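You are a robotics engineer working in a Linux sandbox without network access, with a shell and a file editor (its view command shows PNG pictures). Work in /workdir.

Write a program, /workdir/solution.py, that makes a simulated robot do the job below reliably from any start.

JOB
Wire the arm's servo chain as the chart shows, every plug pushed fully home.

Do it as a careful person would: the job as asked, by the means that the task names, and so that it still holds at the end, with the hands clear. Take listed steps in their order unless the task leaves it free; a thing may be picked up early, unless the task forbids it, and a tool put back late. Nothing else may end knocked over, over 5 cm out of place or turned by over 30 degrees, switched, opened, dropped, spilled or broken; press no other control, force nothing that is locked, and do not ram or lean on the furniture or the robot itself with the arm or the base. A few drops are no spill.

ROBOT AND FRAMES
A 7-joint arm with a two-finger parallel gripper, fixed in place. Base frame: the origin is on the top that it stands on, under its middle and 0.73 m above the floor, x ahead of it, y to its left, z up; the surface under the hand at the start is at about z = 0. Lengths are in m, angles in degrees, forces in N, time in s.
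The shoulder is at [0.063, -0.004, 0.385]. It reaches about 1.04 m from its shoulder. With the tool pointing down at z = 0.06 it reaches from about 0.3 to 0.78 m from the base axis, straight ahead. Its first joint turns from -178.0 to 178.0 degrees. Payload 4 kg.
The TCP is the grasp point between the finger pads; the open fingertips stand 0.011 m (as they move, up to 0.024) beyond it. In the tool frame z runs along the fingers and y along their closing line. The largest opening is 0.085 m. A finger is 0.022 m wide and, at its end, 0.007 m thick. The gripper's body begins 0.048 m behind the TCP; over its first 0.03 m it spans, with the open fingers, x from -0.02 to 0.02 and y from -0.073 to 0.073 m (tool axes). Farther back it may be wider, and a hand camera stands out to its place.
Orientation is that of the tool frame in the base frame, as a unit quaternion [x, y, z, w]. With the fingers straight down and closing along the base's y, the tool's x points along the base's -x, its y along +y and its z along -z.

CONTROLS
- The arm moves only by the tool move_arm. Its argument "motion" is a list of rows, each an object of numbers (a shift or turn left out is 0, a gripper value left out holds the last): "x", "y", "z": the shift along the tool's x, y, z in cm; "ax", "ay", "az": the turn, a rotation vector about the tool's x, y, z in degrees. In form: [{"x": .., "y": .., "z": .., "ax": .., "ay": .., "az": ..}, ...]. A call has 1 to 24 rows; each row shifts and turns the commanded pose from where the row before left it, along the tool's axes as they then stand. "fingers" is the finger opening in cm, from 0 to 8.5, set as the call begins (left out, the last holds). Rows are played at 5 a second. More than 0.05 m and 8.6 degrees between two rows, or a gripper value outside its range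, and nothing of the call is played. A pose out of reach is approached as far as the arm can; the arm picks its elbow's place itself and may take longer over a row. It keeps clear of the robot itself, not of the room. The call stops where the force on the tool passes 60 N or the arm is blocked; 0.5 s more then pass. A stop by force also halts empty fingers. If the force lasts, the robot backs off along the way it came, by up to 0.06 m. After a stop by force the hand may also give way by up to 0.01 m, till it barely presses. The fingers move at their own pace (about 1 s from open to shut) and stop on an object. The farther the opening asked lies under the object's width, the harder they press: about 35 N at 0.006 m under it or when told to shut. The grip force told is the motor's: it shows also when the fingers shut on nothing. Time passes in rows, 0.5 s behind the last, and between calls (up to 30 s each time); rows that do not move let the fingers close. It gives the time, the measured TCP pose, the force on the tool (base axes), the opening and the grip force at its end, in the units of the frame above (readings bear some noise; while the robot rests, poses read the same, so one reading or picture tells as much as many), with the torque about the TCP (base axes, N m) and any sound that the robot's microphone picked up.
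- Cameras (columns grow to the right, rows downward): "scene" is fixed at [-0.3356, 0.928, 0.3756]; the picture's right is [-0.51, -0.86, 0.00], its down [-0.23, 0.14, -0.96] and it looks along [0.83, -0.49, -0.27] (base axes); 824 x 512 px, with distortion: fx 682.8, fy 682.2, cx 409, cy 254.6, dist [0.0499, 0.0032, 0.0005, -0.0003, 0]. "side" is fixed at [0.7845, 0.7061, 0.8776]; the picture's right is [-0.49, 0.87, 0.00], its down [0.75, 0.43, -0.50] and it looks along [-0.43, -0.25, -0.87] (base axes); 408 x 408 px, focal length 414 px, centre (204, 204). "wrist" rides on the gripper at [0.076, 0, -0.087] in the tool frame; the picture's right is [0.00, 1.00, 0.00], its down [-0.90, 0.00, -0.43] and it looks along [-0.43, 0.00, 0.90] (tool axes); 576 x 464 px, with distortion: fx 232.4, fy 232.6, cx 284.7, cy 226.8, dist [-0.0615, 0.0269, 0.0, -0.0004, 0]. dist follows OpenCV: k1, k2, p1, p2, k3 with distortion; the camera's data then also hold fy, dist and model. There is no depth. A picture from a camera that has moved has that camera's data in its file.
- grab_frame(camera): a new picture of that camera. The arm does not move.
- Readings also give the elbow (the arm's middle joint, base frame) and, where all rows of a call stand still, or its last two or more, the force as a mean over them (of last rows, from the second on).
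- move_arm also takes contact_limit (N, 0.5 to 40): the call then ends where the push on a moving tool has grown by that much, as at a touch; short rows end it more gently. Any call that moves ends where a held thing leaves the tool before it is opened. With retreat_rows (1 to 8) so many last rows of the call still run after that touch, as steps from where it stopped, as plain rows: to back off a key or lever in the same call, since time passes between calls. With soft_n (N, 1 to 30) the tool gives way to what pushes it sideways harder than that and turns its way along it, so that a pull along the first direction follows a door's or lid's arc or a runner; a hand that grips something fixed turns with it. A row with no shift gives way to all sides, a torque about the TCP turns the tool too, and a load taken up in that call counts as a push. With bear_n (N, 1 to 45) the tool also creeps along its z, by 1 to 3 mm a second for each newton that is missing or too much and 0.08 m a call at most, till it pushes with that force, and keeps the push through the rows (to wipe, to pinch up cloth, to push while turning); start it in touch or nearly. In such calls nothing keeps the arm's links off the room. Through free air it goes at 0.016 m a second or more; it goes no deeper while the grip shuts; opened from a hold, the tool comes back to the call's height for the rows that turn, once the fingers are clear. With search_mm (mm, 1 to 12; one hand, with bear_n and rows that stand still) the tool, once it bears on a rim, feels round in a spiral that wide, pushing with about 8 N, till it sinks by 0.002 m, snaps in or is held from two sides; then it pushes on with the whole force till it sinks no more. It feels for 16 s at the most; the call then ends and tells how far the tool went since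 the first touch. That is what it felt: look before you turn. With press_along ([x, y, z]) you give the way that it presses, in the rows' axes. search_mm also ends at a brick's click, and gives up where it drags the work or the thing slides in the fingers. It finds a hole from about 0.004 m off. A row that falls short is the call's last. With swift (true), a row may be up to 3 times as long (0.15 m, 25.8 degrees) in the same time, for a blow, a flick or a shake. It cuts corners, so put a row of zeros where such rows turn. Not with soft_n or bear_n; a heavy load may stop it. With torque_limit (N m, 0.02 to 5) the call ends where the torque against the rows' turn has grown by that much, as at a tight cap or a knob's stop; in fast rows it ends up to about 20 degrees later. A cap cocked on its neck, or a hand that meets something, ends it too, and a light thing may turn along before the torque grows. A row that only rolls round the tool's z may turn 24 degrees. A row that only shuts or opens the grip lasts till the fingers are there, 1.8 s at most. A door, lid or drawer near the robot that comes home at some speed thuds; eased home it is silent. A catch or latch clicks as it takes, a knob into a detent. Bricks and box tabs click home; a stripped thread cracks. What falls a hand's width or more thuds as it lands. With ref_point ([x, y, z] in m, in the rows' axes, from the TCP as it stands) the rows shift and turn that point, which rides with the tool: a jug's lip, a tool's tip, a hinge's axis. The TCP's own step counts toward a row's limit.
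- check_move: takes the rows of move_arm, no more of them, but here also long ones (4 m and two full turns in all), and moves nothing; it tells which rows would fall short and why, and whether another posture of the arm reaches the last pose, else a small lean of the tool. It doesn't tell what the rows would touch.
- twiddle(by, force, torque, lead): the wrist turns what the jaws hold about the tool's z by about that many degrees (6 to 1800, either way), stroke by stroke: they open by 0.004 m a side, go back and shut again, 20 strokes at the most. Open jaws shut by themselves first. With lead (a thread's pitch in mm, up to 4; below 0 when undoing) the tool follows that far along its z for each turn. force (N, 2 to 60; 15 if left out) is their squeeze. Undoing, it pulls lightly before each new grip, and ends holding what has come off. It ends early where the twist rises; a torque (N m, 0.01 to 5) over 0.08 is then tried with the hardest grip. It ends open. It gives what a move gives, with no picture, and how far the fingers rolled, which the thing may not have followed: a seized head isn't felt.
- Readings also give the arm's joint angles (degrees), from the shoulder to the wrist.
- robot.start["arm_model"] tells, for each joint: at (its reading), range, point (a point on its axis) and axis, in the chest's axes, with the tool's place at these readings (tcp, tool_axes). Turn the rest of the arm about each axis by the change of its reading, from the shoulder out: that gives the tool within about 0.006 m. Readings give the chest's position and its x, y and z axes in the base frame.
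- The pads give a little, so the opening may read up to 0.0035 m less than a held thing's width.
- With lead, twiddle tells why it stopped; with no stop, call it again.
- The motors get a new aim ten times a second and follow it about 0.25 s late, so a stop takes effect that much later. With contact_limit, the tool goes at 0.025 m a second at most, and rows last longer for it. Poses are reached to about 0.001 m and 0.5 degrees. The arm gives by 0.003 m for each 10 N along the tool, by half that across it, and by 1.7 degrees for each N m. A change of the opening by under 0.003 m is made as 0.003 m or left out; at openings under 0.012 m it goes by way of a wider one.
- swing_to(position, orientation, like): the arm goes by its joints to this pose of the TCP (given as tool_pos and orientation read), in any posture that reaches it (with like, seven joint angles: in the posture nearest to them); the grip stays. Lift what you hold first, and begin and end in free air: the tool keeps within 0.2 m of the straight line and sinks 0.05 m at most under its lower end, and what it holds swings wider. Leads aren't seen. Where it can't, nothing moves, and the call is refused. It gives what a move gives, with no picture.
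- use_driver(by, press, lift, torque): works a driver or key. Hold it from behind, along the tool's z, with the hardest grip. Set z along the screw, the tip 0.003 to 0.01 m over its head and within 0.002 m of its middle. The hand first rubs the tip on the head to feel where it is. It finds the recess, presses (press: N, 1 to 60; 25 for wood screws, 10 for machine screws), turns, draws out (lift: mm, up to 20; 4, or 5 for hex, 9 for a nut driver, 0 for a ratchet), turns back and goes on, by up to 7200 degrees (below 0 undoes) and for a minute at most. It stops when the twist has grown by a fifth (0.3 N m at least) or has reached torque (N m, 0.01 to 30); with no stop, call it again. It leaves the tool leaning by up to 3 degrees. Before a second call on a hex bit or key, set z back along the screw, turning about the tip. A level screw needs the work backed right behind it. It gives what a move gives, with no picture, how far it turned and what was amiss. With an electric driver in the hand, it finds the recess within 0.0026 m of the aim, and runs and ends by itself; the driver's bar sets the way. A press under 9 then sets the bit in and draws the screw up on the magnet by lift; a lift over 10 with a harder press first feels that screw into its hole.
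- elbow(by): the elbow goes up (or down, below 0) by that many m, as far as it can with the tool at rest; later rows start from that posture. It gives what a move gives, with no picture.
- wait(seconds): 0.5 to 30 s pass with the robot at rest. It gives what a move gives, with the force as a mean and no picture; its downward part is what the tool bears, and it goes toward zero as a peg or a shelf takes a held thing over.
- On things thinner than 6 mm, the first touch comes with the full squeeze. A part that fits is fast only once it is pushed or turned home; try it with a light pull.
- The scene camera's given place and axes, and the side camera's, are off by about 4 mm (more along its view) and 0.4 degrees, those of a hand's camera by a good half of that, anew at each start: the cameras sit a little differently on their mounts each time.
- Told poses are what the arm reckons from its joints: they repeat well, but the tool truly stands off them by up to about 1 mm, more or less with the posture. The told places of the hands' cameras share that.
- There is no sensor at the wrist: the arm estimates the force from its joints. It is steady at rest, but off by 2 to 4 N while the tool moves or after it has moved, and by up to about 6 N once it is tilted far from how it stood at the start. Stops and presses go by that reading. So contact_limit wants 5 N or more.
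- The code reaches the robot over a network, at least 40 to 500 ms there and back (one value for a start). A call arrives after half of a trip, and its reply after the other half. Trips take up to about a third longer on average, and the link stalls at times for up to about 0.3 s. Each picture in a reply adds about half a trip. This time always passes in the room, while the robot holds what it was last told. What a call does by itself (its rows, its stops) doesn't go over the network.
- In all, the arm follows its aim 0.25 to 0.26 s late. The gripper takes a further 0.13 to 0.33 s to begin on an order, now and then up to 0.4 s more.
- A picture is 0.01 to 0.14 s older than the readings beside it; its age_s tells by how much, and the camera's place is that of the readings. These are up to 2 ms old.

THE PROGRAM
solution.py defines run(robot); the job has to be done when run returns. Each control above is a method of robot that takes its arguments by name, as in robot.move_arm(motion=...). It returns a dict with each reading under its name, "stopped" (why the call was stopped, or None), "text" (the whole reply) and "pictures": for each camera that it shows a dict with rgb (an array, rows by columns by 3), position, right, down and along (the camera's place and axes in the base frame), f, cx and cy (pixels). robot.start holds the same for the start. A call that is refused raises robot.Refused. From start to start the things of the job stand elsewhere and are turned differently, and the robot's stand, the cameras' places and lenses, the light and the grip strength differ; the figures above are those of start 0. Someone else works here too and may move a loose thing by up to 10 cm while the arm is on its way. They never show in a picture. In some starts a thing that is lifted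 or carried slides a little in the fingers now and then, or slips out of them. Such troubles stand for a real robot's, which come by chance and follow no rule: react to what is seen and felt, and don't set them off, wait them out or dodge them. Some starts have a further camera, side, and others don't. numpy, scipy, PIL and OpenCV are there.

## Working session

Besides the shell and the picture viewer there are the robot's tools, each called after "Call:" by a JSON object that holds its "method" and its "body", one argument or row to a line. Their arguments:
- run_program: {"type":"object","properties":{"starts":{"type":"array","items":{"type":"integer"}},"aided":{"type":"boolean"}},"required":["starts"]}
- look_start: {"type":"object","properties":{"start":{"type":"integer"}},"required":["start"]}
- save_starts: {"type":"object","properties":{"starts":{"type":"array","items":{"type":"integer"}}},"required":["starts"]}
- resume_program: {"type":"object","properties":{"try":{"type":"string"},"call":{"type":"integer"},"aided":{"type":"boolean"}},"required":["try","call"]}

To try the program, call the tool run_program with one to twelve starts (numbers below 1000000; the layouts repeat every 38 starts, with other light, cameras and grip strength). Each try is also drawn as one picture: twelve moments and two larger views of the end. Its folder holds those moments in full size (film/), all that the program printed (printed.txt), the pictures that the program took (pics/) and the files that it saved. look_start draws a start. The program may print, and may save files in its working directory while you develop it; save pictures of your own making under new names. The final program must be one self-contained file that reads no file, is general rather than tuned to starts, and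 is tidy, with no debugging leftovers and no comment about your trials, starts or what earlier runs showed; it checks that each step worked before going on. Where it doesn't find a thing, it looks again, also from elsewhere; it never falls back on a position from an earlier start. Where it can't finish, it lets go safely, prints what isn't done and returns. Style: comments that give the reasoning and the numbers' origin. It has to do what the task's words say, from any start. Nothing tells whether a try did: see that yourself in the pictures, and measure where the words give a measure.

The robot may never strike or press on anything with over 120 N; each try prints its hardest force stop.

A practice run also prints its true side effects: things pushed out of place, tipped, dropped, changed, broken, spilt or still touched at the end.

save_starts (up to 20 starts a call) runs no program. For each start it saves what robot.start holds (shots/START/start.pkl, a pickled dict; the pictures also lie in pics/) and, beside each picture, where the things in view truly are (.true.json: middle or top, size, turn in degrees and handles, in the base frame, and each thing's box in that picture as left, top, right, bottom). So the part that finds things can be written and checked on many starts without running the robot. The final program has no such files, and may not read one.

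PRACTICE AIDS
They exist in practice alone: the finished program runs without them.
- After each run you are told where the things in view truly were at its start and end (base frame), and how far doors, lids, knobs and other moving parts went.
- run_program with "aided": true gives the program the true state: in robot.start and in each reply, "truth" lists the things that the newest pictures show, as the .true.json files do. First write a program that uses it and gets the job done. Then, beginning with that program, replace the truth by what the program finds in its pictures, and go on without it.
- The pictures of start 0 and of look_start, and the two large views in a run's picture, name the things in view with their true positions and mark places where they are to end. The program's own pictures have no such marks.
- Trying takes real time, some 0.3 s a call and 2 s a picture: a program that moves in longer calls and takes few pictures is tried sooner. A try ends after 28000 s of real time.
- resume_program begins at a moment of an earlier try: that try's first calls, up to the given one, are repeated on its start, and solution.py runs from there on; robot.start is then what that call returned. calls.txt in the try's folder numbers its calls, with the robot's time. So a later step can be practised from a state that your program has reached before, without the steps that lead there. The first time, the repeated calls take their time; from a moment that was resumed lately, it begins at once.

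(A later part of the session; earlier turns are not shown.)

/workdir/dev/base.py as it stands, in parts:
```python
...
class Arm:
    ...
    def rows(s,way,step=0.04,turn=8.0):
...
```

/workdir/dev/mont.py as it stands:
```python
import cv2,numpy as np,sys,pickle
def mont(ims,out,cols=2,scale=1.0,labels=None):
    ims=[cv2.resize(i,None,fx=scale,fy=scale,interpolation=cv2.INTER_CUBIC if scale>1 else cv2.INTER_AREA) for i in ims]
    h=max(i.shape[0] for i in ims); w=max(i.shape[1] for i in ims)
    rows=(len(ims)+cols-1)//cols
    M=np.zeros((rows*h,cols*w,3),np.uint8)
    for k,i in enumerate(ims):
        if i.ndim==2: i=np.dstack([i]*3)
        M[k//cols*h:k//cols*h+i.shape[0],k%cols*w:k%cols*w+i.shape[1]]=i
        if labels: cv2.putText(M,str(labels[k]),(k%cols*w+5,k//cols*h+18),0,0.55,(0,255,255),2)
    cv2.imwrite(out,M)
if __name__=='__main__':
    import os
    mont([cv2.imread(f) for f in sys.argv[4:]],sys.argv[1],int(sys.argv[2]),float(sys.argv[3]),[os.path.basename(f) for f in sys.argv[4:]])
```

View /workdir/v/a.png

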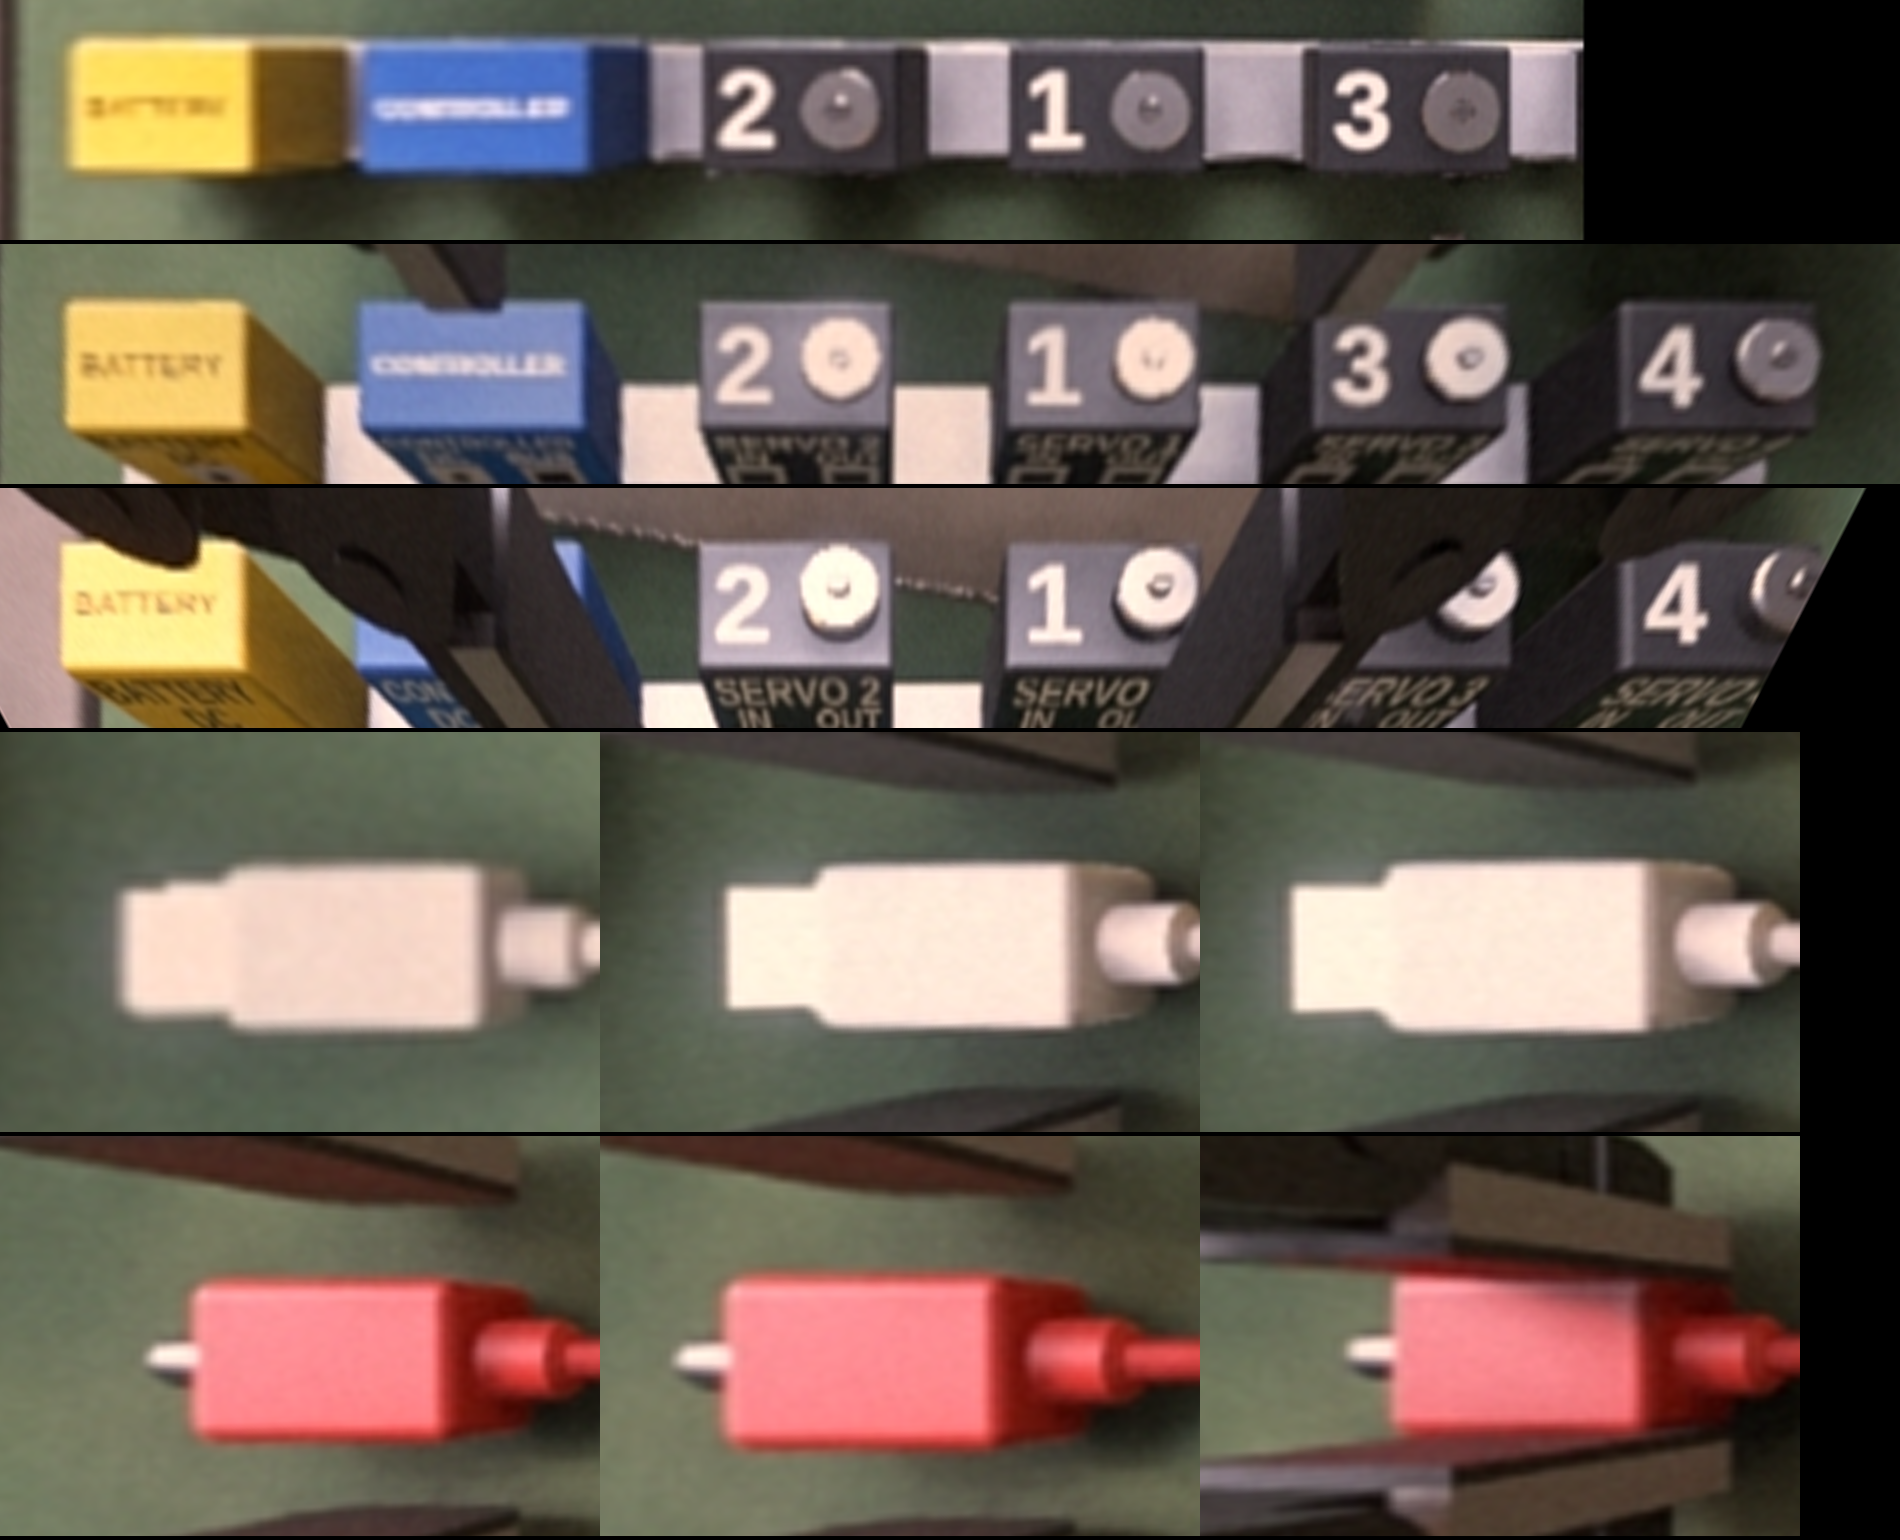

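```bash
cd /workdir; mkdir -p src; cat > src/a_head.py <<'EOF'
"""Wire the servo chain: the red lead from the battery's DC to the controller's DC, then
white leads from BUS to 1 IN, 1 OUT to 2 IN, 2 OUT to 3 IN and 3 OUT to 4 IN.

The program finds the rail of modules, measures its sockets and reads the servos'
numbers. Before every plug it looks over the bench again, finds the plugs and follows
their cables in 3D, so that it knows which two belong together and what lies in the
fingers' way. It takes a plug from above, pushes it in level till it snaps, and checks.

Units are m, N and rad. After the rail is found, all places are in the rail's frame:
its origin is on the bench under the battery's socket, x points out of the modules'
faces, y along the rail towards the servos, z up.
"""
import itertools
from dataclasses import dataclass, field

import cv2
import numpy as np
from scipy import ndimage, optimize
from scipy.spatial import cKDTree
from scipy.spatial.transform import Rotation

# The rail, as measured in rectified pictures of the hand camera.
MODULE_Y = np.array([0.0, 0.1055, 0.2130, 0.3150, 0.4170, 0.5190])  # battery, controller, servos
MODULE_WIDTH = np.array([0.060, 0.075, 0.064, 0.064, 0.064, 0.064])
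MODULE_DEPTH = 0.042
MODULE_TOP = 0.073
SOCKET_Z = 0.0425
SOCKET_Y = np.concatenate([[0.0], (MODULE_Y[1:, None] + [-0.017, 0.017]).ravel()])
DC_SOCKETS = (0, 1)
BUS_SOCKET = 2

# A plug, along its axis from the middle of its body towards the cable.
BODY_HALF = np.array([0.013, 0.008, 0.0075])
NOSE = {"white": 0.013, "red": 0.010}
SLEEVE_END = 0.021
CABLE_RADIUS = 0.002
CABLE_LENGTH = 0.32

UP = np.array([0.0, 0.0, 1.0])


class Trouble(Exception):
    """A step failed in a way that the program cannot mend."""


def heading(angle):
    """Level unit vectors for angles about z."""
    return np.stack([np.cos(angle), np.sin(angle), np.zeros_like(angle)], axis=-1)


def wrap(angle):
    return (angle + np.pi) % (2 * np.pi) - np.pi


def ramp(value, low, high):
    """0 at low, 1 at high, straight in between."""
    return np.clip((value - low) / (high - low), 0.0, 1.0)


def grid(*axes):
    """All combinations of the values along these axes, one to a row."""
    return np.stack(np.meshgrid(*axes, indexing="ij"), axis=-1).reshape(-1, len(axes))


def spread(reach, step):
    """Evenly spaced values from -reach to reach."""
    count = int(round(reach / step))
    return step * np.arange(-count, count + 1)


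def placed(poses, points):
    """Points of a model, shape (m, 3), put at level poses (x, y, angle), shape (..., 3)."""
    poses = np.asarray(poses, float)[..., None, :]
    cos, sin = np.cos(poses[..., 2]), np.sin(poses[..., 2])
    x = poses[..., 0] + cos * points[:, 0] - sin * points[:, 1]
    y = poses[..., 1] + sin * points[:, 0] + cos * points[:, 1]
    return np.stack([x, y, np.broadcast_to(points[:, 2], x.shape)], axis=-1)


def seen_from(poses, points):
    """The inverse of placed: points in the frames of level poses."""
    poses = np.asarray(poses, float)[..., None, :]
    cos, sin = np.cos(poses[..., 2]), np.sin(poses[..., 2])
    dx, dy = points[:, 0] - poses[..., 0], points[:, 1] - poses[..., 1]
    x, y = cos * dx + sin * dy, cos * dy - sin * dx
    return np.stack([x, y, np.broadcast_to(points[:, 2], x.shape)], axis=-1)


def turn_z(angle):
    return Rotation.from_rotvec(angle * UP).as_matrix()


EOF
cat > src/b_view.py <<'EOF'
# ---------------------------------------------------------------------------- pictures

# Half of the outline of the gripper in the hand camera, fingers wide open, with a margin
# for the camera's mount: (column - cx) / f and (row - cy) / f, from the middle outwards.
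HAND_OUTLINE = np.array([(0.0, 0.66), (0.29, 0.64), (0.44, 0.70), (0.47, 0.58), (0.32, 0.30),
                         (0.32, 0.11), (0.45, 0.11), (0.68, 0.33), (1.08, 0.43), (1.50, 0.80),
                         (1.50, 1.50), (0.0, 1.50)])


class View:
    """A picture with its camera, in the frame whose base pose is `frame` (x, y, angle).

    `mount` corrects the told camera: a shift and a rotation vector in its own axes.
    """

    def __init__(self, picture, frame=(0.0, 0.0, 0.0), mount=np.zeros(6), on_hand=True):
        self.picture = picture
        self.rgb = np.asarray(picture["rgb"], np.float32)
        told = Rotation.from_matrix([picture["right"], picture["down"], picture["along"]])
        position = np.asarray(picture["position"], float) + told.as_matrix().T @ mount[:3]
        self.position = seen_from(frame, position[None])[0]
        self.axes = (Rotation.from_rotvec(mount[3:]) * told).as_matrix() @ turn_z(frame[2])
        self.focal = np.array([picture["f"], picture.get("fy", picture["f"])])
        self.centre = np.array([picture["cx"], picture["cy"]])
        self.dist = np.asarray(picture.get("dist", np.zeros(5)), float)
        self.clear = np.ones(self.rgb.shape[:2], np.float32)
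        if on_hand:
            for side in (-1, 1):
                outline = HAND_OUTLINE * (side, 1) * self.focal + self.centre
                cv2.fillPoly(self.clear, [outline.round().astype(np.int32)], 0.0)

    def project(self, points):
        """Pixels (column, row) of points; those behind the camera land far outside."""
        local = (np.asarray(points) - self.position) @ self.axes.T
        depth = np.maximum(local[..., 2], 1e-4)
        x, y = np.clip(local[..., 0] / depth, -3, 3), np.clip(local[..., 1] / depth, -3, 3)
        k1, k2, p1, p2, k3 = self.dist
        r2 = x * x + y * y
        radial = 1 + r2 * (k1 + r2 * (k2 + r2 * k3))
        column = x * radial + 2 * p1 * x * y + p2 * (r2 + 2 * x * x)
        row = y * radial + p1 * (r2 + 2 * y * y) + 2 * p2 * x * y
        pixels = np.stack([column, row], axis=-1) * self.focal + self.centre
        return np.where(local[..., 2:] > 1e-3, pixels, -1e4)

    def sample(self, image, points):
        """The values of an image of this view at points, 0 outside the picture."""
        pixels = self.project(points).astype(np.float32)
        flat = pixels.reshape(-1, 2)
        count = len(flat)
        width = 1024  # remap takes no map with a side over 32767
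        flat = np.pad(flat, ((0, -count % width), (0, 0))).reshape(-1, width, 2)
        values = cv2.remap(image, flat, None, cv2.INTER_LINEAR)
        return values.reshape(-1, *image.shape[2:])[:count].reshape(pixels.shape[:-1] + image.shape[2:])


def plane(origin, across, down, columns, rows):
    """Points of a flat patch: origin + columns[i] * across + rows[j] * down, at [j, i]."""
    return (np.asarray(origin, float) + columns[None, :, None] * np.asarray(across, float)
            + rows[:, None, None] * np.asarray(down, float))


EOF
cat > src/c_rail.py <<'EOF'
# ---------------------------------------------------------------------------- the rail

def hue_layers(view):
    """How yellow, blue, colourless and green each pixel is, and whether it is in view.

    Shares of the pixel's brightness are used, so that shade and sun count alike.
    """
    red, green, blue = np.moveaxis(cv2.GaussianBlur(view.rgb, (0, 0), 1.0), -1, 0)
    total = red + green + blue + 30
    yellow = ramp((np.minimum(red, green) - blue) / total, 0.10, 0.20)
    bluish = ramp((blue - red) / total, 0.13, 0.24) * ramp((blue - green) / total, 0.03, 0.09)
    bench = ramp((green - red) / total, 0.015, 0.05) * ramp((green - blue) / total, -0.01, 0.02)
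    grey = (1 - bench) * (1 - yellow) * (1 - bluish)
    layers = np.dstack([yellow, bluish, grey, bench]) * view.clear[..., None]
    return layers.astype(np.float32)


def rail_score(views, layers, poses):
    """How well the rail at each pose explains the pictures.

    The chart shows the same row of colours, but only the real row has the bench in front.
    """
    def top(module):
        return grid(spread(0.016, 0.016) - MODULE_DEPTH / 2,
                    MODULE_Y[module] + spread(0.4, 0.2) * MODULE_WIDTH[module], [MODULE_TOP])

    parts = [top(0), top(1), np.vstack([top(m)[::2] for m in range(2, 6)]),
             grid([0.045], np.linspace(0.0, 0.5, 12), [0.0])]
    total = np.zeros(len(poses))
    for view, layer in zip(views, layers):
        shares = []
        for index, part in enumerate(parts):
            points = placed(poses, part)
            found = view.sample(np.ascontiguousarray(layer[..., index]), points).sum(axis=1)
            visible = view.sample(view.clear, points).sum(axis=1)
            # Servos and bench that are out of the picture count half.
            benefit = 0.5 * (len(part) - visible) if index >= 2 else 0.0
            shares.append((found + benefit) / len(part))
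        total += np.prod(shares, axis=0)
    return total


def find_rail(views):
    """The rail's rough base pose (x, y, angle) from its colours, or None."""
    layers = [hue_layers(view) for view in views]
    axis = spread(1.0, 0.008)  # all that the arm could reach
    floor = plane((0, 0, MODULE_TOP), (1, 0, 0), (0, 1, 0), axis, axis)
    yellow = sum(view.sample(layer, floor)[..., 0] for view, layer in zip(views, layers))
    yellow = ndimage.uniform_filter(yellow, 4)
    seeds = floor[yellow > 0.6][:, :2]
    if not len(seeds):
        return None
    seeds = seeds[np.argsort(-yellow[yellow > 0.6])[:600]]
    angles = np.radians(np.arange(0, 360, 4.0))
    poses = np.column_stack([np.repeat(seeds, len(angles), axis=0), np.tile(angles, len(seeds))])
    poses[:, :2] += MODULE_DEPTH / 2 * heading(poses[:, 2])[:, :2]
    # The blue top beside the yellow one weeds out most poses cheaply.
    middle = placed(poses, np.array([[-MODULE_DEPTH / 2, MODULE_Y[1], MODULE_TOP]]))[:, 0]
    poses = poses[sum(view.sample(layer, middle)[:, 1] for view, layer in zip(views, layers)) > 0.5]
    if not len(poses):
        return None
    best = poses[np.argmax(rail_score(views, layers, poses))]
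    poses = best + grid(spread(0.015, 0.003), spread(0.015, 0.003), np.radians(spread(5, 0.5)))
    score = rail_score(views, layers, poses)
    if score.max() < 0.25:
        return None
    return poses[score > 0.95 * score.max()].mean(axis=0)


EOF
cat > dev/lib.py <<'EOF'
import glob,sys,pickle,time,json
sys.path.insert(0,'/workdir/dev')
from mont import mont
_src=''.join(open(f).read() for f in sorted(glob.glob('/workdir/src/[a-y]_*.py')))
open('/workdir/dev/sol.py','w').write(_src)
import sol
from sol import *
EOF
cat > dev/t3.py <<'EOF'
from lib import *
out=[];R={}
for s in range(37):
    st=pickle.load(open(f'/workdir/shots/{s}/start.pkl','rb'))
    t=time.time()
    res=[]
    for cams in (('scene','wrist','side'),('scene','wrist'),('scene',),('wrist',)):
        vs=[View(st['pictures'][c],on_hand=c=='wrist') for c in cams]
        res.append(find_rail(vs))
    r=res[1]; R[s]=r
    so=placed(r,np.column_stack([0.018+0*SOCKET_Y,SOCKET_Y,0*SOCKET_Y]))[:10]
    d=np.hypot(so[:,0]-0.06,so[:,1])
    print(s,np.round(r[:2],3),round(np.degrees(r[2]),1),[None if q is None else np.round((q-r)*[1e3,1e3,57.3]).astype(int).tolist() for q in (res[0],res[2],res[3])],'reach %.2f %.2f'%(d.min(),d.max()),round(time.time()-t,1))
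    v=View(st['pictures']['scene'],frame=r,on_hand=False)
    im=v.sample(v.rgb,plane((0,0,0),(0,1,0),(0,0,-1),np.arange(-0.05,0.58,0.0007),np.arange(-0.09,0,0.0007))).astype(np.uint8)[...,::-1].copy()
    for y in SOCKET_Y: cv2.circle(im,(int((y+0.05)/0.0007),int((0.09-SOCKET_Z)/0.0007)),3,(0,0,255),-1)
    out.append(im)
mont(out[:24],'/workdir/v/a.png',2,1,list(range(24)))
pickle.dump(R,open('/workdir/dev/rails.pkl','wb'))
EOF
cd dev; python3 t3.py
```

```text
0 [0.575 0.319] 89.7 [[2, 4, 1], [-28, 32, 9], [0, -4, -1]] reach 0.34 0.62 1.6
1 [0.568 0.316] 89.9 [[18, 10, 2], [12, 14, 4], [-3, 0, 0]] reach 0.33 0.61 1.1
2 [0.416 0.014] 0.2 [[0, -7, 0], [18, 25, 4], [-3, -7, 0]] reach 0.37 0.64 1.4
3 [ 0.451 -0.131] 4.5 [[-18, 24, 0], [0, 0, 0], None] reach 0.40 0.52 0.6
4 [0.413 0.002] 0.7 [[1, 8, 0], [0, -2, 4], [8, 7, 0]] reach 0.37 0.62 1.2
5 [0.417 0.001] 0.6 [[-1, -1, 0], [3, -6, 0], [0, 3, 0]] reach 0.38 0.62 0.5
6 [0.565 0.332] 91.2 [[0, 0, 0], [-9, 16, 0], [1, -13, -3]] reach 0.34 0.61 1.4
7 [0.41  0.009] 1.3 [[0, 0, 0], [53, -29, 8], [0, 0, 0]] reach 0.37 0.62 1.4
8 [0.41  0.012] -0.4 [[3, -5, 0], [22, 45, -1], [0, 0, 0]] reach 0.37 0.63 0.5
9 [0.522 0.361] 98.9 [[78, -41, -8], [0, 0, 0], None] reach 0.30 0.59 0.8
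10 [0.411 0.003] 0.7 [[-1, 2, -1], [0, -2, 0], [-11, 21, 356]] reach 0.37 0.62 0.6
11 [0.425 0.   ] -0.1 [[-2, 4, 0], [6, -10, 0], [-7, 10, 1]] reach 0.38 0.63 0.8
12 [0.611 0.332] 91.3 [[-3, -5, 0], [0, 0, 0], None] reach 0.34 0.65 1.6
13 [0.421 0.007] 0.3 [[0, 1, 0], [5, 2, 0], [0, 1, 0]] reach 0.38 0.63 0.7
14 [0.414 0.029] 0.9 [[0, -5, 0], [28, 12, 6], [-4, -10, -1]] reach 0.37 0.64 1.1
15 [ 0.418 -0.698] 0.4 [[2, -4, 1], [3, -5, 1], [-17, 16, 357]] reach 0.42 0.79 1.5
16 [ 0.788 -0.19 ] 44.6 [[0, -6, 0], [0, 1, 0], [-11, -8, 1]] reach 0.43 0.76 0.5
17 [0.42  0.001] 4.7 [[0, 2, -1], [31, 34, 4], [-2, -2, -3]] reach 0.38 0.60 1.2
18 [0.603 0.334] 91.2 [[-8, -1, 1], [0, 0, 0], None] reach 0.34 0.65 0.6
19 [ 0.416 -0.045] 0.8 [[2, 0, 1], [14, 26, 7], [0, 0, 0]] reach 0.38 0.59 0.8
20 [0.421 0.009] 0.5 [[0, 0, 0], [0, 7, 0], [-1, -2, -1]] reach 0.38 0.63 0.6
21 [0.421 0.012] 0.3 [[0, -2, 0], [21, -39, 2], [-5, 0, 0]] reach 0.38 0.64 0.8
22 [0.414 0.   ] -0.3 [[8, 6, 1], [13, -11, 1], [0, 0, 0]] reach 0.37 0.63 0.7
23 [ 0.225 -0.237] 319.1 [[3, 8, -1], [5, 4, 1], [-4, -3, -1]] reach 0.30 0.52 1.2
24 [0.422 0.176] 46.5 [[4, -2, 0], [-12, 35, -2], [-7, -6, -1]] reach 0.40 0.53 1.0
25 [0.608 0.326] 91.3 [[-17, -9, -1], [1, 0, 0], [-21, -16, 0]] reach 0.34 0.65 1.2
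26 [0.526 0.38 ] 100.1 [[0, 0, 0], [0, 0, 0], None] reach 0.31 0.61 1.6
27 [0.41 0.01] 0.0 [[5, -4, 0], [35, 13, -1], [-1, 1, 0]] reach 0.37 0.63 0.8
28 [ 0.849 -0.205] 50.8 [[-39, -9, -5], [0, 0, 0], None] reach 0.43 0.82 1.1
29 [0.588 0.423] 89.6 [[4, 2, 1], [0, 0, 0], None] reach 0.44 0.69 0.6
30 [0.563 0.313] 91.5 [[-2, 4, -2], [51, 28, 0], [0, 0, 0]] reach 0.32 0.60 0.8
31 [0.348 0.085] 1.2 [[-2, -31, 0], [0, 0, 0], None] reach 0.32 0.66 1.2
32 [ 0.758 -0.17 ] 45.2 [[0, -1, 0], [23, 61, 9], [0, 0, 0]] reach 0.41 0.73 1.0
33 [0.592 0.317] 90.2 [[0, 0, 0], None, [2, -2, -1]] reach 0.33 0.63 0.7
34 [0.421 0.007] 1.1 [[0, -1, 0], [31, 22, 8], [0, -2, 0]] reach 0.38 0.63 1.0
35 [0.421 0.002] 0.7 [[1, 1, 0], [2, -2, 0], [-3, 6, 0]] reach 0.38 0.63 0.7
36 [0.419 0.004] 0.1 [[-1, -1, 0], [21, -11, 3], [-1, 3, 0]] reach 0.38 0.63 1.9
```

View /workdir/v/a.png

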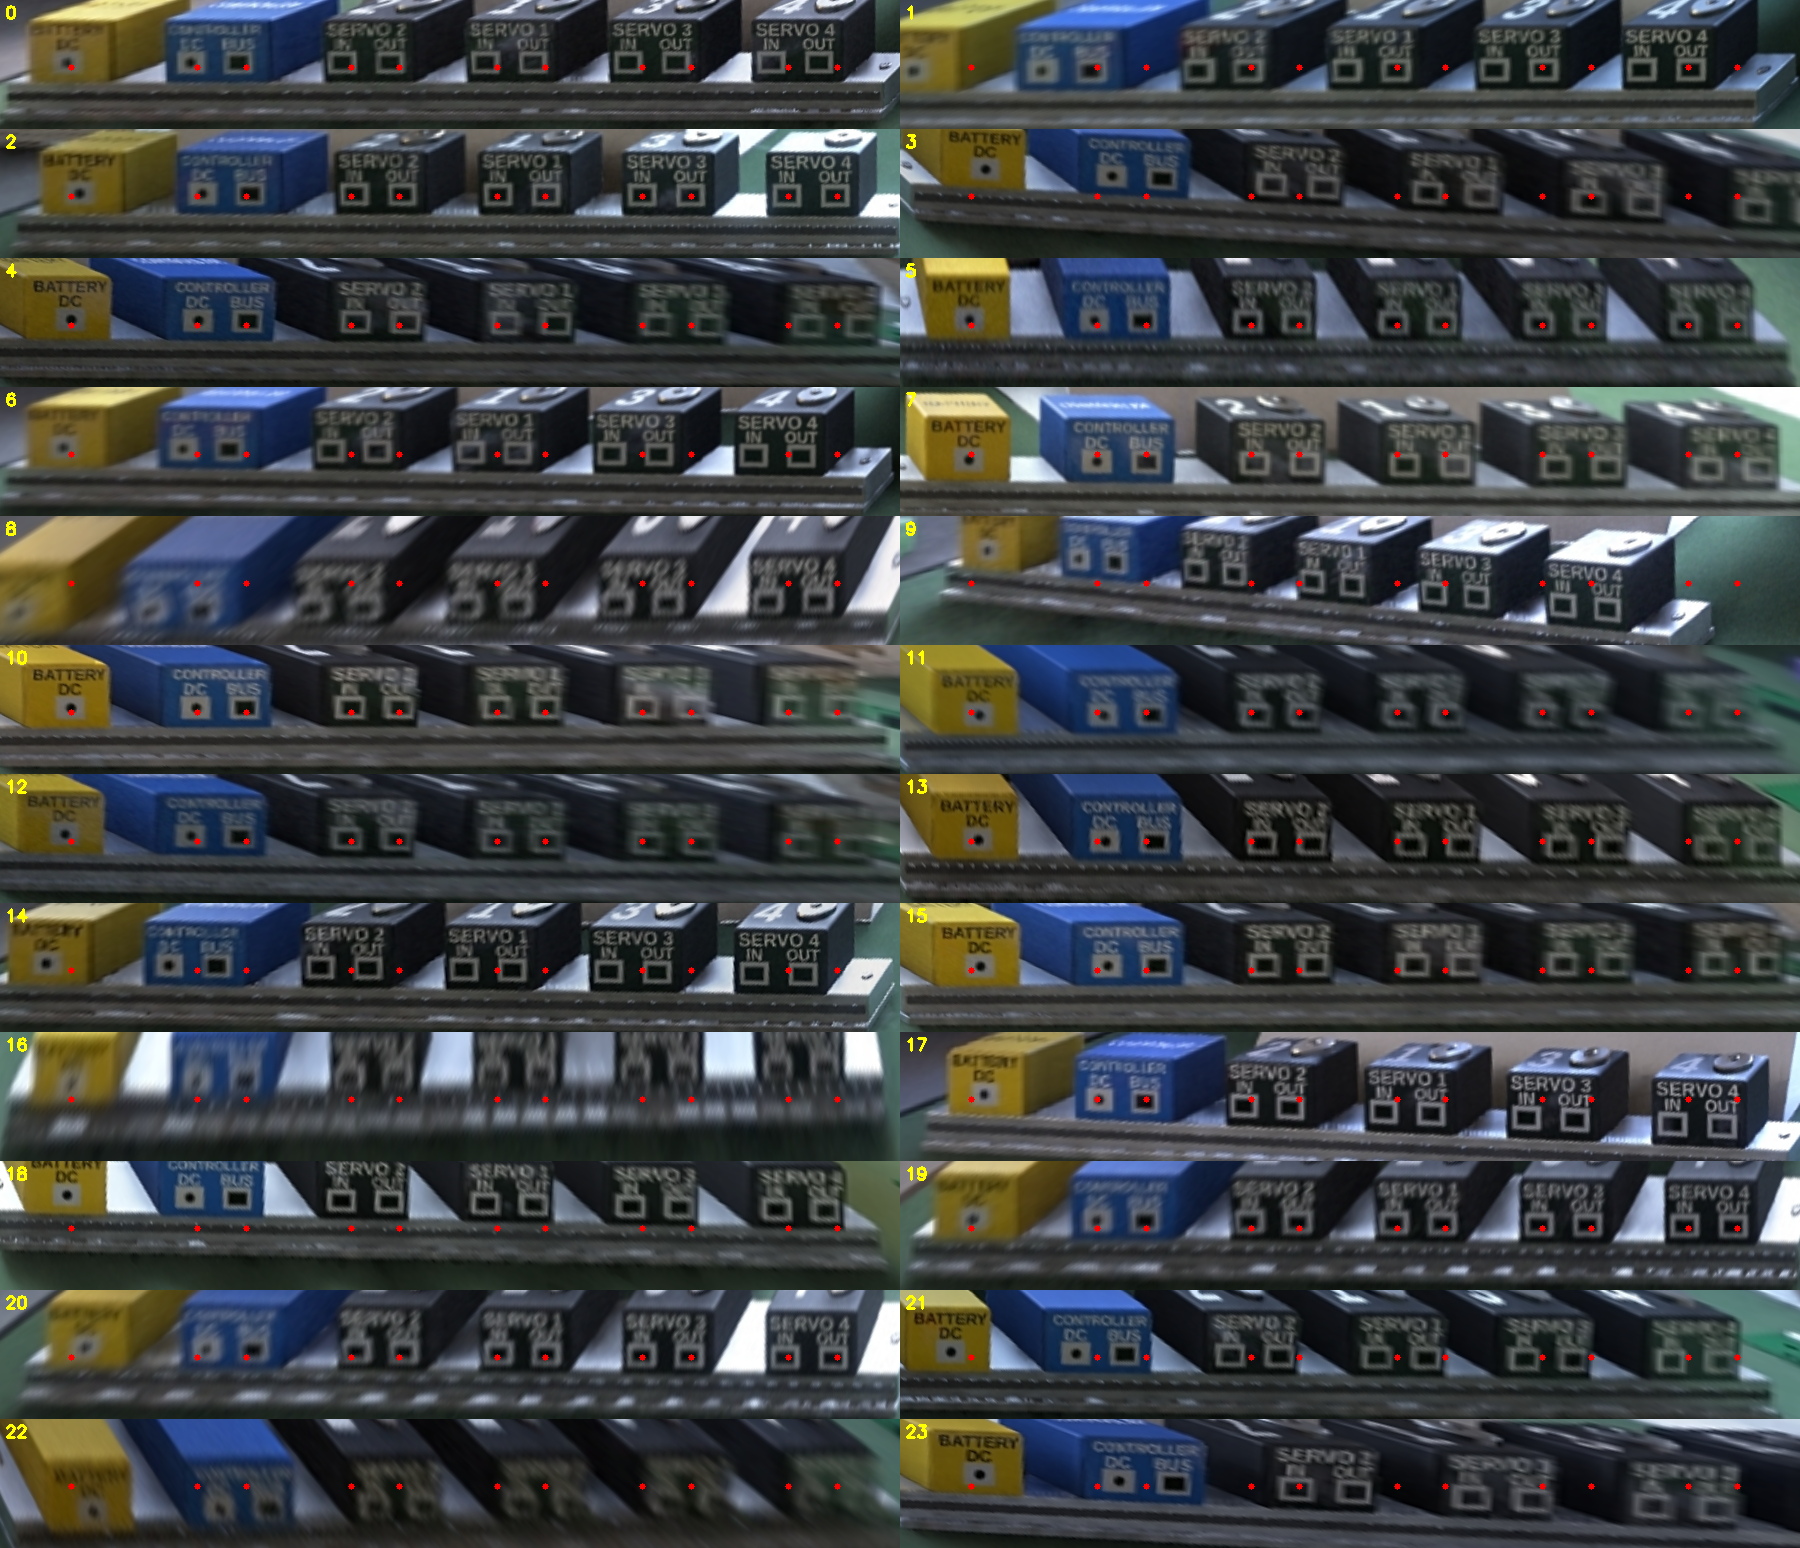

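```bash
cd /workdir; cat >> src/c_rail.py <<'EOF'
FACE_PIXEL = 0.0005


def socket_template(round_hole):
    """A socket's pale 21 x 16 mm plate with its dark hole, and 2 mm of the face round it."""
    y, z = np.abs(np.meshgrid(spread(0.0125, FACE_PIXEL), spread(0.010, FACE_PIXEL)))
    plate = ramp(np.maximum(y - 0.0105, z - 0.008), 0.0005, -0.0005)
    hole = np.hypot(y, z) - 0.0032 if round_hole else np.maximum(y - 0.0065, z - 0.0045)
    return cv2.GaussianBlur((plate * ramp(hole, -0.0005, 0.0005)).astype(np.float32), (0, 0), 1.2)


class FaceMap:
    """How much each place of the modules' face plane looks like a socket in one view."""

    def __init__(self, view, y_range=(-0.06, 0.60), z_reach=0.04):
        self.view = view
        self.y = np.arange(*y_range, FACE_PIXEL)
        self.z = SOCKET_Z + spread(z_reach, FACE_PIXEL)
        points = plane((0, 0, 0), (0, 1, 0), UP, self.y, self.z)
        # The plates are pale in all three colours, the yellow, blue and black faces are not.
        pale = view.sample(view.rgb, points).min(axis=-1)
        hidden = view.sample(view.clear, points) < 0.99
        self.match = []
        for round_hole in (False, True):
            template = socket_template(round_hole)
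            margins = [(side // 2, side // 2) for side in template.shape]
            match = np.pad(cv2.matchTemplate(pale, template, cv2.TM_CCOEFF_NORMED), margins)
            match[ndimage.maximum_filter(hidden, template.shape)] = 0.0
            self.match.append(match)

    def likeness(self, socket, points):
        """The match where the rays to these supposed places of a socket cut the plane."""
        eye = self.view.position
        cut = eye + (points - eye) * (eye[0] / (eye[0] - points[..., :1]))
        index = [(cut[..., 2] - self.z[0]) / FACE_PIXEL, (cut[..., 1] - self.y[0]) / FACE_PIXEL]
        return ndimage.map_coordinates(self.match[socket in DC_SOCKETS], index, order=1)

    def peak(self, socket, near, reach):
        """The best match within reach of a supposed place, or None if it is a poor one."""
        match = self.match[socket in DC_SOCKETS]
        eye = self.view.position
        cut = eye + (near - eye) * (eye[0] / (eye[0] - near[0]))
        inside = np.outer(np.abs(self.z - cut[2]) <= reach, np.abs(self.y - cut[1]) <= reach)
        row, column = np.unravel_index(np.argmax(match * inside), match.shape)
        if not inside[row, column] or match[row, column] < 0.6:
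            return None
        around = match[row - 1:row + 2, column - 1:column + 2]
        if around.max() > match[row, column] or around.min() <= 0:
            return None

        def vertex(before, middle, after):
            return 0.5 * (before - after) / min(before - 2 * middle + after, -1e-6) * FACE_PIXEL

        return np.array([0.0, self.y[column] + vertex(*around[1]), self.z[row] + vertex(*around[:, 1])])


def socket_point(socket):
    return np.array([0.0, SOCKET_Y[socket], SOCKET_Z])


def measure_rail(pictures, rough):
    """The rail's exact base pose and the hand camera's mount error, or None.

    The pictures are taken with the hand turned both ways, so an error of the mount
    shifts the sockets differently in each and can be told from a shift of the rail.
    """
    sockets = np.array([socket_point(k) for k in range(len(SOCKET_Y))])
    frame = np.asarray(rough, float)
    for reach in (0.024, 0.004):
        faces = [FaceMap(View(picture, frame)) for picture in pictures]
        # Shifts of both ends of the rail out of the plane, and of the whole along it.
        ends = grid(*[spread(reach, reach / 12)] * 3)
        poses = np.column_stack([ends[:, 0], ends[:, 2], (ends[:, 0] - ends[:, 1]) / SOCKET_Y[-1]])
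        supposed = placed(poses, sockets)
        score = sum(np.maximum(face.likeness(k, supposed[:, k]), 0) ** 2
                    for face in faces for k in range(len(sockets)))
        best = poses[np.argmax(score)]
        frame = np.append(placed(frame, best[None] * (1, 1, 0))[0, :2], frame[2] + best[2])
    sightings = []
    for picture in pictures:
        face = FaceMap(View(picture, frame))
        peaks = {k: face.peak(k, point, 0.005) for k, point in enumerate(sockets)}
        found = [k for k, peak in peaks.items() if peak is not None]
        if found:
            pixels = face.view.project(np.array([peaks[k] for k in found]))
            sightings.append((dict(picture, rgb=np.zeros((1, 1, 3))), found, pixels))
    seen = {k for _, found, _ in sightings for k in found}
    # A row shifted by one socket or one servo would leave those at its ends unseen.
    if len(sightings) < 3 or len(seen) < len(sockets) - 2 or not seen & set(DC_SOCKETS):
        return None
    usual_error = np.repeat([0.002, 0.004], 3)  # of the mount, in m and rad, from the robot's data

    def misfit(unknown):
        errors = [View(picture, unknown[:3], unknown[3:], on_hand=False).project(sockets[found]) - pixels
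                  for picture, found, pixels in sightings]
        return np.concatenate([2 * np.vstack(errors).ravel(), unknown[3:] / usual_error])

    fit = optimize.least_squares(misfit, np.append(frame, np.zeros(6)), loss="soft_l1", x_scale=0.001)
    return fit.x[:3], fit.x[3:]


# The numbers on the servos' tops as pen strokes, in mm to the right and down from the middle.
DIGIT_STROKES = {
    1: [[(-7, -7), (0, -11), (0, 11)], [(-7, 11), (7, 11)]],
    2: [[(-7, -7), (-4, -11), (3, -11), (6, -7), (5, -2), (-5, 7), (-7, 11), (7, 11)]],
    3: [[(-7, -7), (-4, -11), (3, -11), (6, -7), (4, -2), (-2, 0), (5, 2), (7, 6), (4, 11),
         (-4, 11), (-7, 7)]],
    4: [[(4, 12), (4, -11), (2, -11), (-8, 5), (9, 5)]],
}


def read_servo_numbers(views):
    """The servos' numbers in the order in which they stand, or None if unreadable."""
    templates = []
    for strokes in DIGIT_STROKES.values():
        image = np.zeros((33, 25), np.uint8)
        cv2.polylines(image, [np.array(s, np.int32) + (12, 16) for s in strokes], False, 255, 3)
        templates.append(cv2.GaussianBlur(image.astype(np.float32), (0, 0), 1.2))
    likeness = np.zeros((4, 4))
    for servo, middle in enumerate(MODULE_Y[2:]):
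        # The number stands on the top's left half, beside the horn.
        points = plane((-MODULE_DEPTH / 2, middle - 0.017, MODULE_TOP), (0, 1, 0), (1, 0, 0),
                       spread(0.016, 0.001), spread(0.020, 0.001))
        for view in views:
            if view.sample(view.clear, points).min() > 0.99:
                patch = view.sample(view.rgb, points).mean(axis=-1)
                match = [cv2.matchTemplate(patch, t, cv2.TM_CCOEFF_NORMED).max() for t in templates]
                likeness[servo] = np.maximum(likeness[servo], match)
    servos, digits = optimize.linear_sum_assignment(-likeness)
    # Three clear numbers settle the fourth.
    if np.sort(likeness[servos, digits])[1] < 0.6:
        return None
    return [int(digit) + 1 for digit in digits]


EOF
cat > src/f_arm.py <<'EOF'
# ---------------------------------------------------------------------------- the arm

# A pose of the tool is (x, y, z, yaw, pitch, roll). At zero angles the fingers point down
# and the camera is on the +x side. Pitch leans the hand towards the camera's side, and
# roll then leans it about the level line that a held plug lies along.
FINGERS_DOWN = np.diag([1.0, -1.0, -1.0])
CAMERA_IN_TOOL = np.array([0.076, 0.0, -0.087])
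CAMERA_TILT = np.radians(25.5)  # of its view, towards the fingers
WIDE_OPEN = 0.085


def tool_axes(pose):
    return Rotation.from_euler("ZXY", [pose[3], pose[5], pose[4]]).as_matrix() @ FINGERS_DOWN


def shifted(pose, shift):
    return np.concatenate([pose[:3] + shift, pose[3:]])


def camera_pose(eye, yaw=0.0, pitch=0.0):
    """The tool pose that puts the hand camera at eye."""
    pose = np.array([*eye, yaw, pitch, 0.0])
    return shifted(pose, -tool_axes(pose) @ CAMERA_IN_TOOL)


class Arm:
    """Moves the tool between poses of the working frame and keeps the last readings."""

    def __init__(self, robot):
        self.robot = robot
        self.frame = np.zeros(3)
        self.mount = np.zeros(6)
        self.reply = robot.start
        self.heard = []
        model = robot.start["arm_model"]
        points = np.array(model["point"])
        self.shoulder_in_base = points[1] + robot.start["chest position"]
        self.hand_length = np.linalg.norm(points[5] - model["tcp"])
        # 12 mm short of a straight elbow, where the arm still follows well in all directions.
        self.stretch = (np.linalg.norm(points[3] - points[1])
                        + np.linalg.norm(points[5] - points[3]) - 0.012)
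        self.goal = self.pose

    def use_frame(self, frame):
        """Work in the frame at this base pose from now on."""
        in_base = placed(self.frame, self.goal[None, :3])
        yaw = self.goal[3] + self.frame[2] - frame[2]
        self.goal = np.array([*seen_from(frame, in_base)[0], yaw, *self.goal[4:]])
        self.frame = np.asarray(frame, float)

    @property
    def pose(self):
        """The measured pose; `goal` is the commanded one, which the next rows start from."""
        position = seen_from(self.frame, np.array([self.reply["tool_pos"]]))[0]
        axes = turn_z(-self.frame[2]) @ Rotation.from_quat(self.reply["orientation"]).as_matrix()
        yaw, roll, pitch = Rotation.from_matrix(axes @ FINGERS_DOWN).as_euler("ZXY")
        return np.array([*position, yaw, pitch, roll])

    @property
    def force(self):
        return turn_z(-self.frame[2]) @ self.reply["ft_force"]

    @property
    def opening(self):
        return self.reply["grip_width"]

    @property
    def shoulder(self):
        return seen_from(self.frame, self.shoulder_in_base[None])[0]

    def overreach(self, pose):
        """By how much a pose lies beyond the arm's stretch (below 0: within it)."""
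        wrist = pose[:3] - self.hand_length * tool_axes(pose)[:, 2]
        return np.linalg.norm(wrist - self.shoulder) - self.stretch

    def drawn_in(self, pose):
        """The pose, shifted level towards the shoulder as far as it takes to reach it."""
        while self.overreach(pose) > 0:
            inward = (self.shoulder - pose[:3]) * (1, 1, 0)
            pose = shifted(pose, 0.005 * inward / np.linalg.norm(inward))
        return pose

    def move(self, *poses, step=0.04, fingers=None, contact_limit=None, rest=0):
        """Go through the poses in straight lines; False if the arm was stopped."""
        rows, here = [], self.goal
        last_joint = np.radians(self.reply["joint angles"][6])
        for pose in poses:
            change = np.asarray(pose, float) - here
            # The last joint reads about the yaw less the arm's bearing. Turn whichever way
            # round keeps it off its stops at half a turn.
            start, end = (p[:2] - self.shoulder[:2] for p in (here, pose))
            swing = wrap(np.arctan2(end[1], end[0]) - np.arctan2(start[1], start[0]))
            turned = wrap(last_joint + change[3] - swing)
            change[3], last_joint = turned - last_joint + swing, turned
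            # A row may hold 0.05 m and 8.6 degrees.
            count = int(max(np.linalg.norm(change[:3]) / step, np.abs(change[3:]).sum() / 0.14)) + 1
            for _ in range(count):
                axes, there = tool_axes(here), here + change / count
                shift = 100 * axes.T @ (there - here)[:3]
                turn = Rotation.from_matrix(axes.T @ tool_axes(there)).as_rotvec(degrees=True)
                rows.append(dict(zip(("x", "y", "z", "ax", "ay", "az"), map(float, [*shift, *turn]))))
                here = there
        rows += [{"x": 0.0}] * rest
        options = {}
        if fingers is not None:
            options["fingers"] = float(100 * fingers)
        if contact_limit is not None:
            options["contact_limit"] = contact_limit
        self.heard = []
        for first in range(0, len(rows), 24):
            self.reply = self.robot.move_arm(motion=rows[first:first + 24], **options)
            self.heard += [line for line in self.reply["text"].splitlines() if line.startswith("heard")]
            if self.reply["stopped"]:
                self.goal = self.pose
                return False
        self.goal = here
        return True

    def grip(self, opening):
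        return self.move(fingers=opening, rest=1)

    def hears(self, sound):
        return any(sound in line for line in self.heard)

    def picture(self):
        return self.robot.grab_frame(camera="wrist")["pictures"]["wrist"]

    def look(self, on_hand=True):
        return View(self.picture(), self.frame, self.mount, on_hand)


EOF
cat > dev/run_collect.py <<'EOF'
def run(robot):
    import pickle
    log=dict(over=[],cal=[],sur=[],truth=[])
    arm=Arm(robot)
    pics=robot.start['pictures']
    rough=find_rail([View(p,on_hand=c=='wrist') for c,p in pics.items()])
    arm.use_frame(rough)
    def rep(tag):
        print(tag,np.round((arm.pose-arm.goal)[:3]*1e3,1),arm.reply['joint angles'],arm.reply['elbow'],arm.reply['stopped'],arm.reply['clock'])
    top=arm.goal.copy(); top[2]=max(top[2],0.33)
    over=arm.drawn_in(camera_pose((0.17,0.25,0.40)))
    arm.move(arm.drawn_in(top),over); rep('over')
    arm.reply=robot.elbow(by=0.3); rep('elbow')
    p=arm.picture(); log['over'].append(p)
    r2=find_rail([View(p)]); print(rough,r2)
    log['rough']=r2
    arm.use_frame(r2)
    for y,yaw in ((0.04,30),(0.18,-30),(0.26,0),(0.34,30),(0.48,-30)):
        yaw=np.radians(yaw); pitch=np.radians(20); ray=pitch+CAMERA_TILT-np.radians(2)
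        eye=np.array([0,y,SOCKET_Z])+0.22*(np.sin(ray)*heading(yaw)+np.cos(ray)*UP)
        arm.move(arm.drawn_in(camera_pose(eye,yaw,pitch))); rep('cal')
        log['cal'].append(arm.picture())
    res=measure_rail(log['cal'],r2); print(res)
    if res:
        arm.use_frame(res[0]); arm.mount=res[1]
    log['res']=res
    for x,y,pitch in ((0.13,0.46,-3),(0.19,0.33,-15),(0.13,0.19,-3),(0.19,0.06,-15)):
        arm.move(arm.drawn_in(camera_pose((x,y,0.28),0,np.radians(pitch)))); rep('sur')
        o=robot.grab_frame(camera='wrist')
        log['sur'].append(o['pictures']['wrist']); log['truth'].append(o.get('truth'))
    pickle.dump(log,open('log.pkl','wb'))
EOF
cat src/[a-y]_*.py dev/run_collect.py > solution.py
```

```text
(no output)
```

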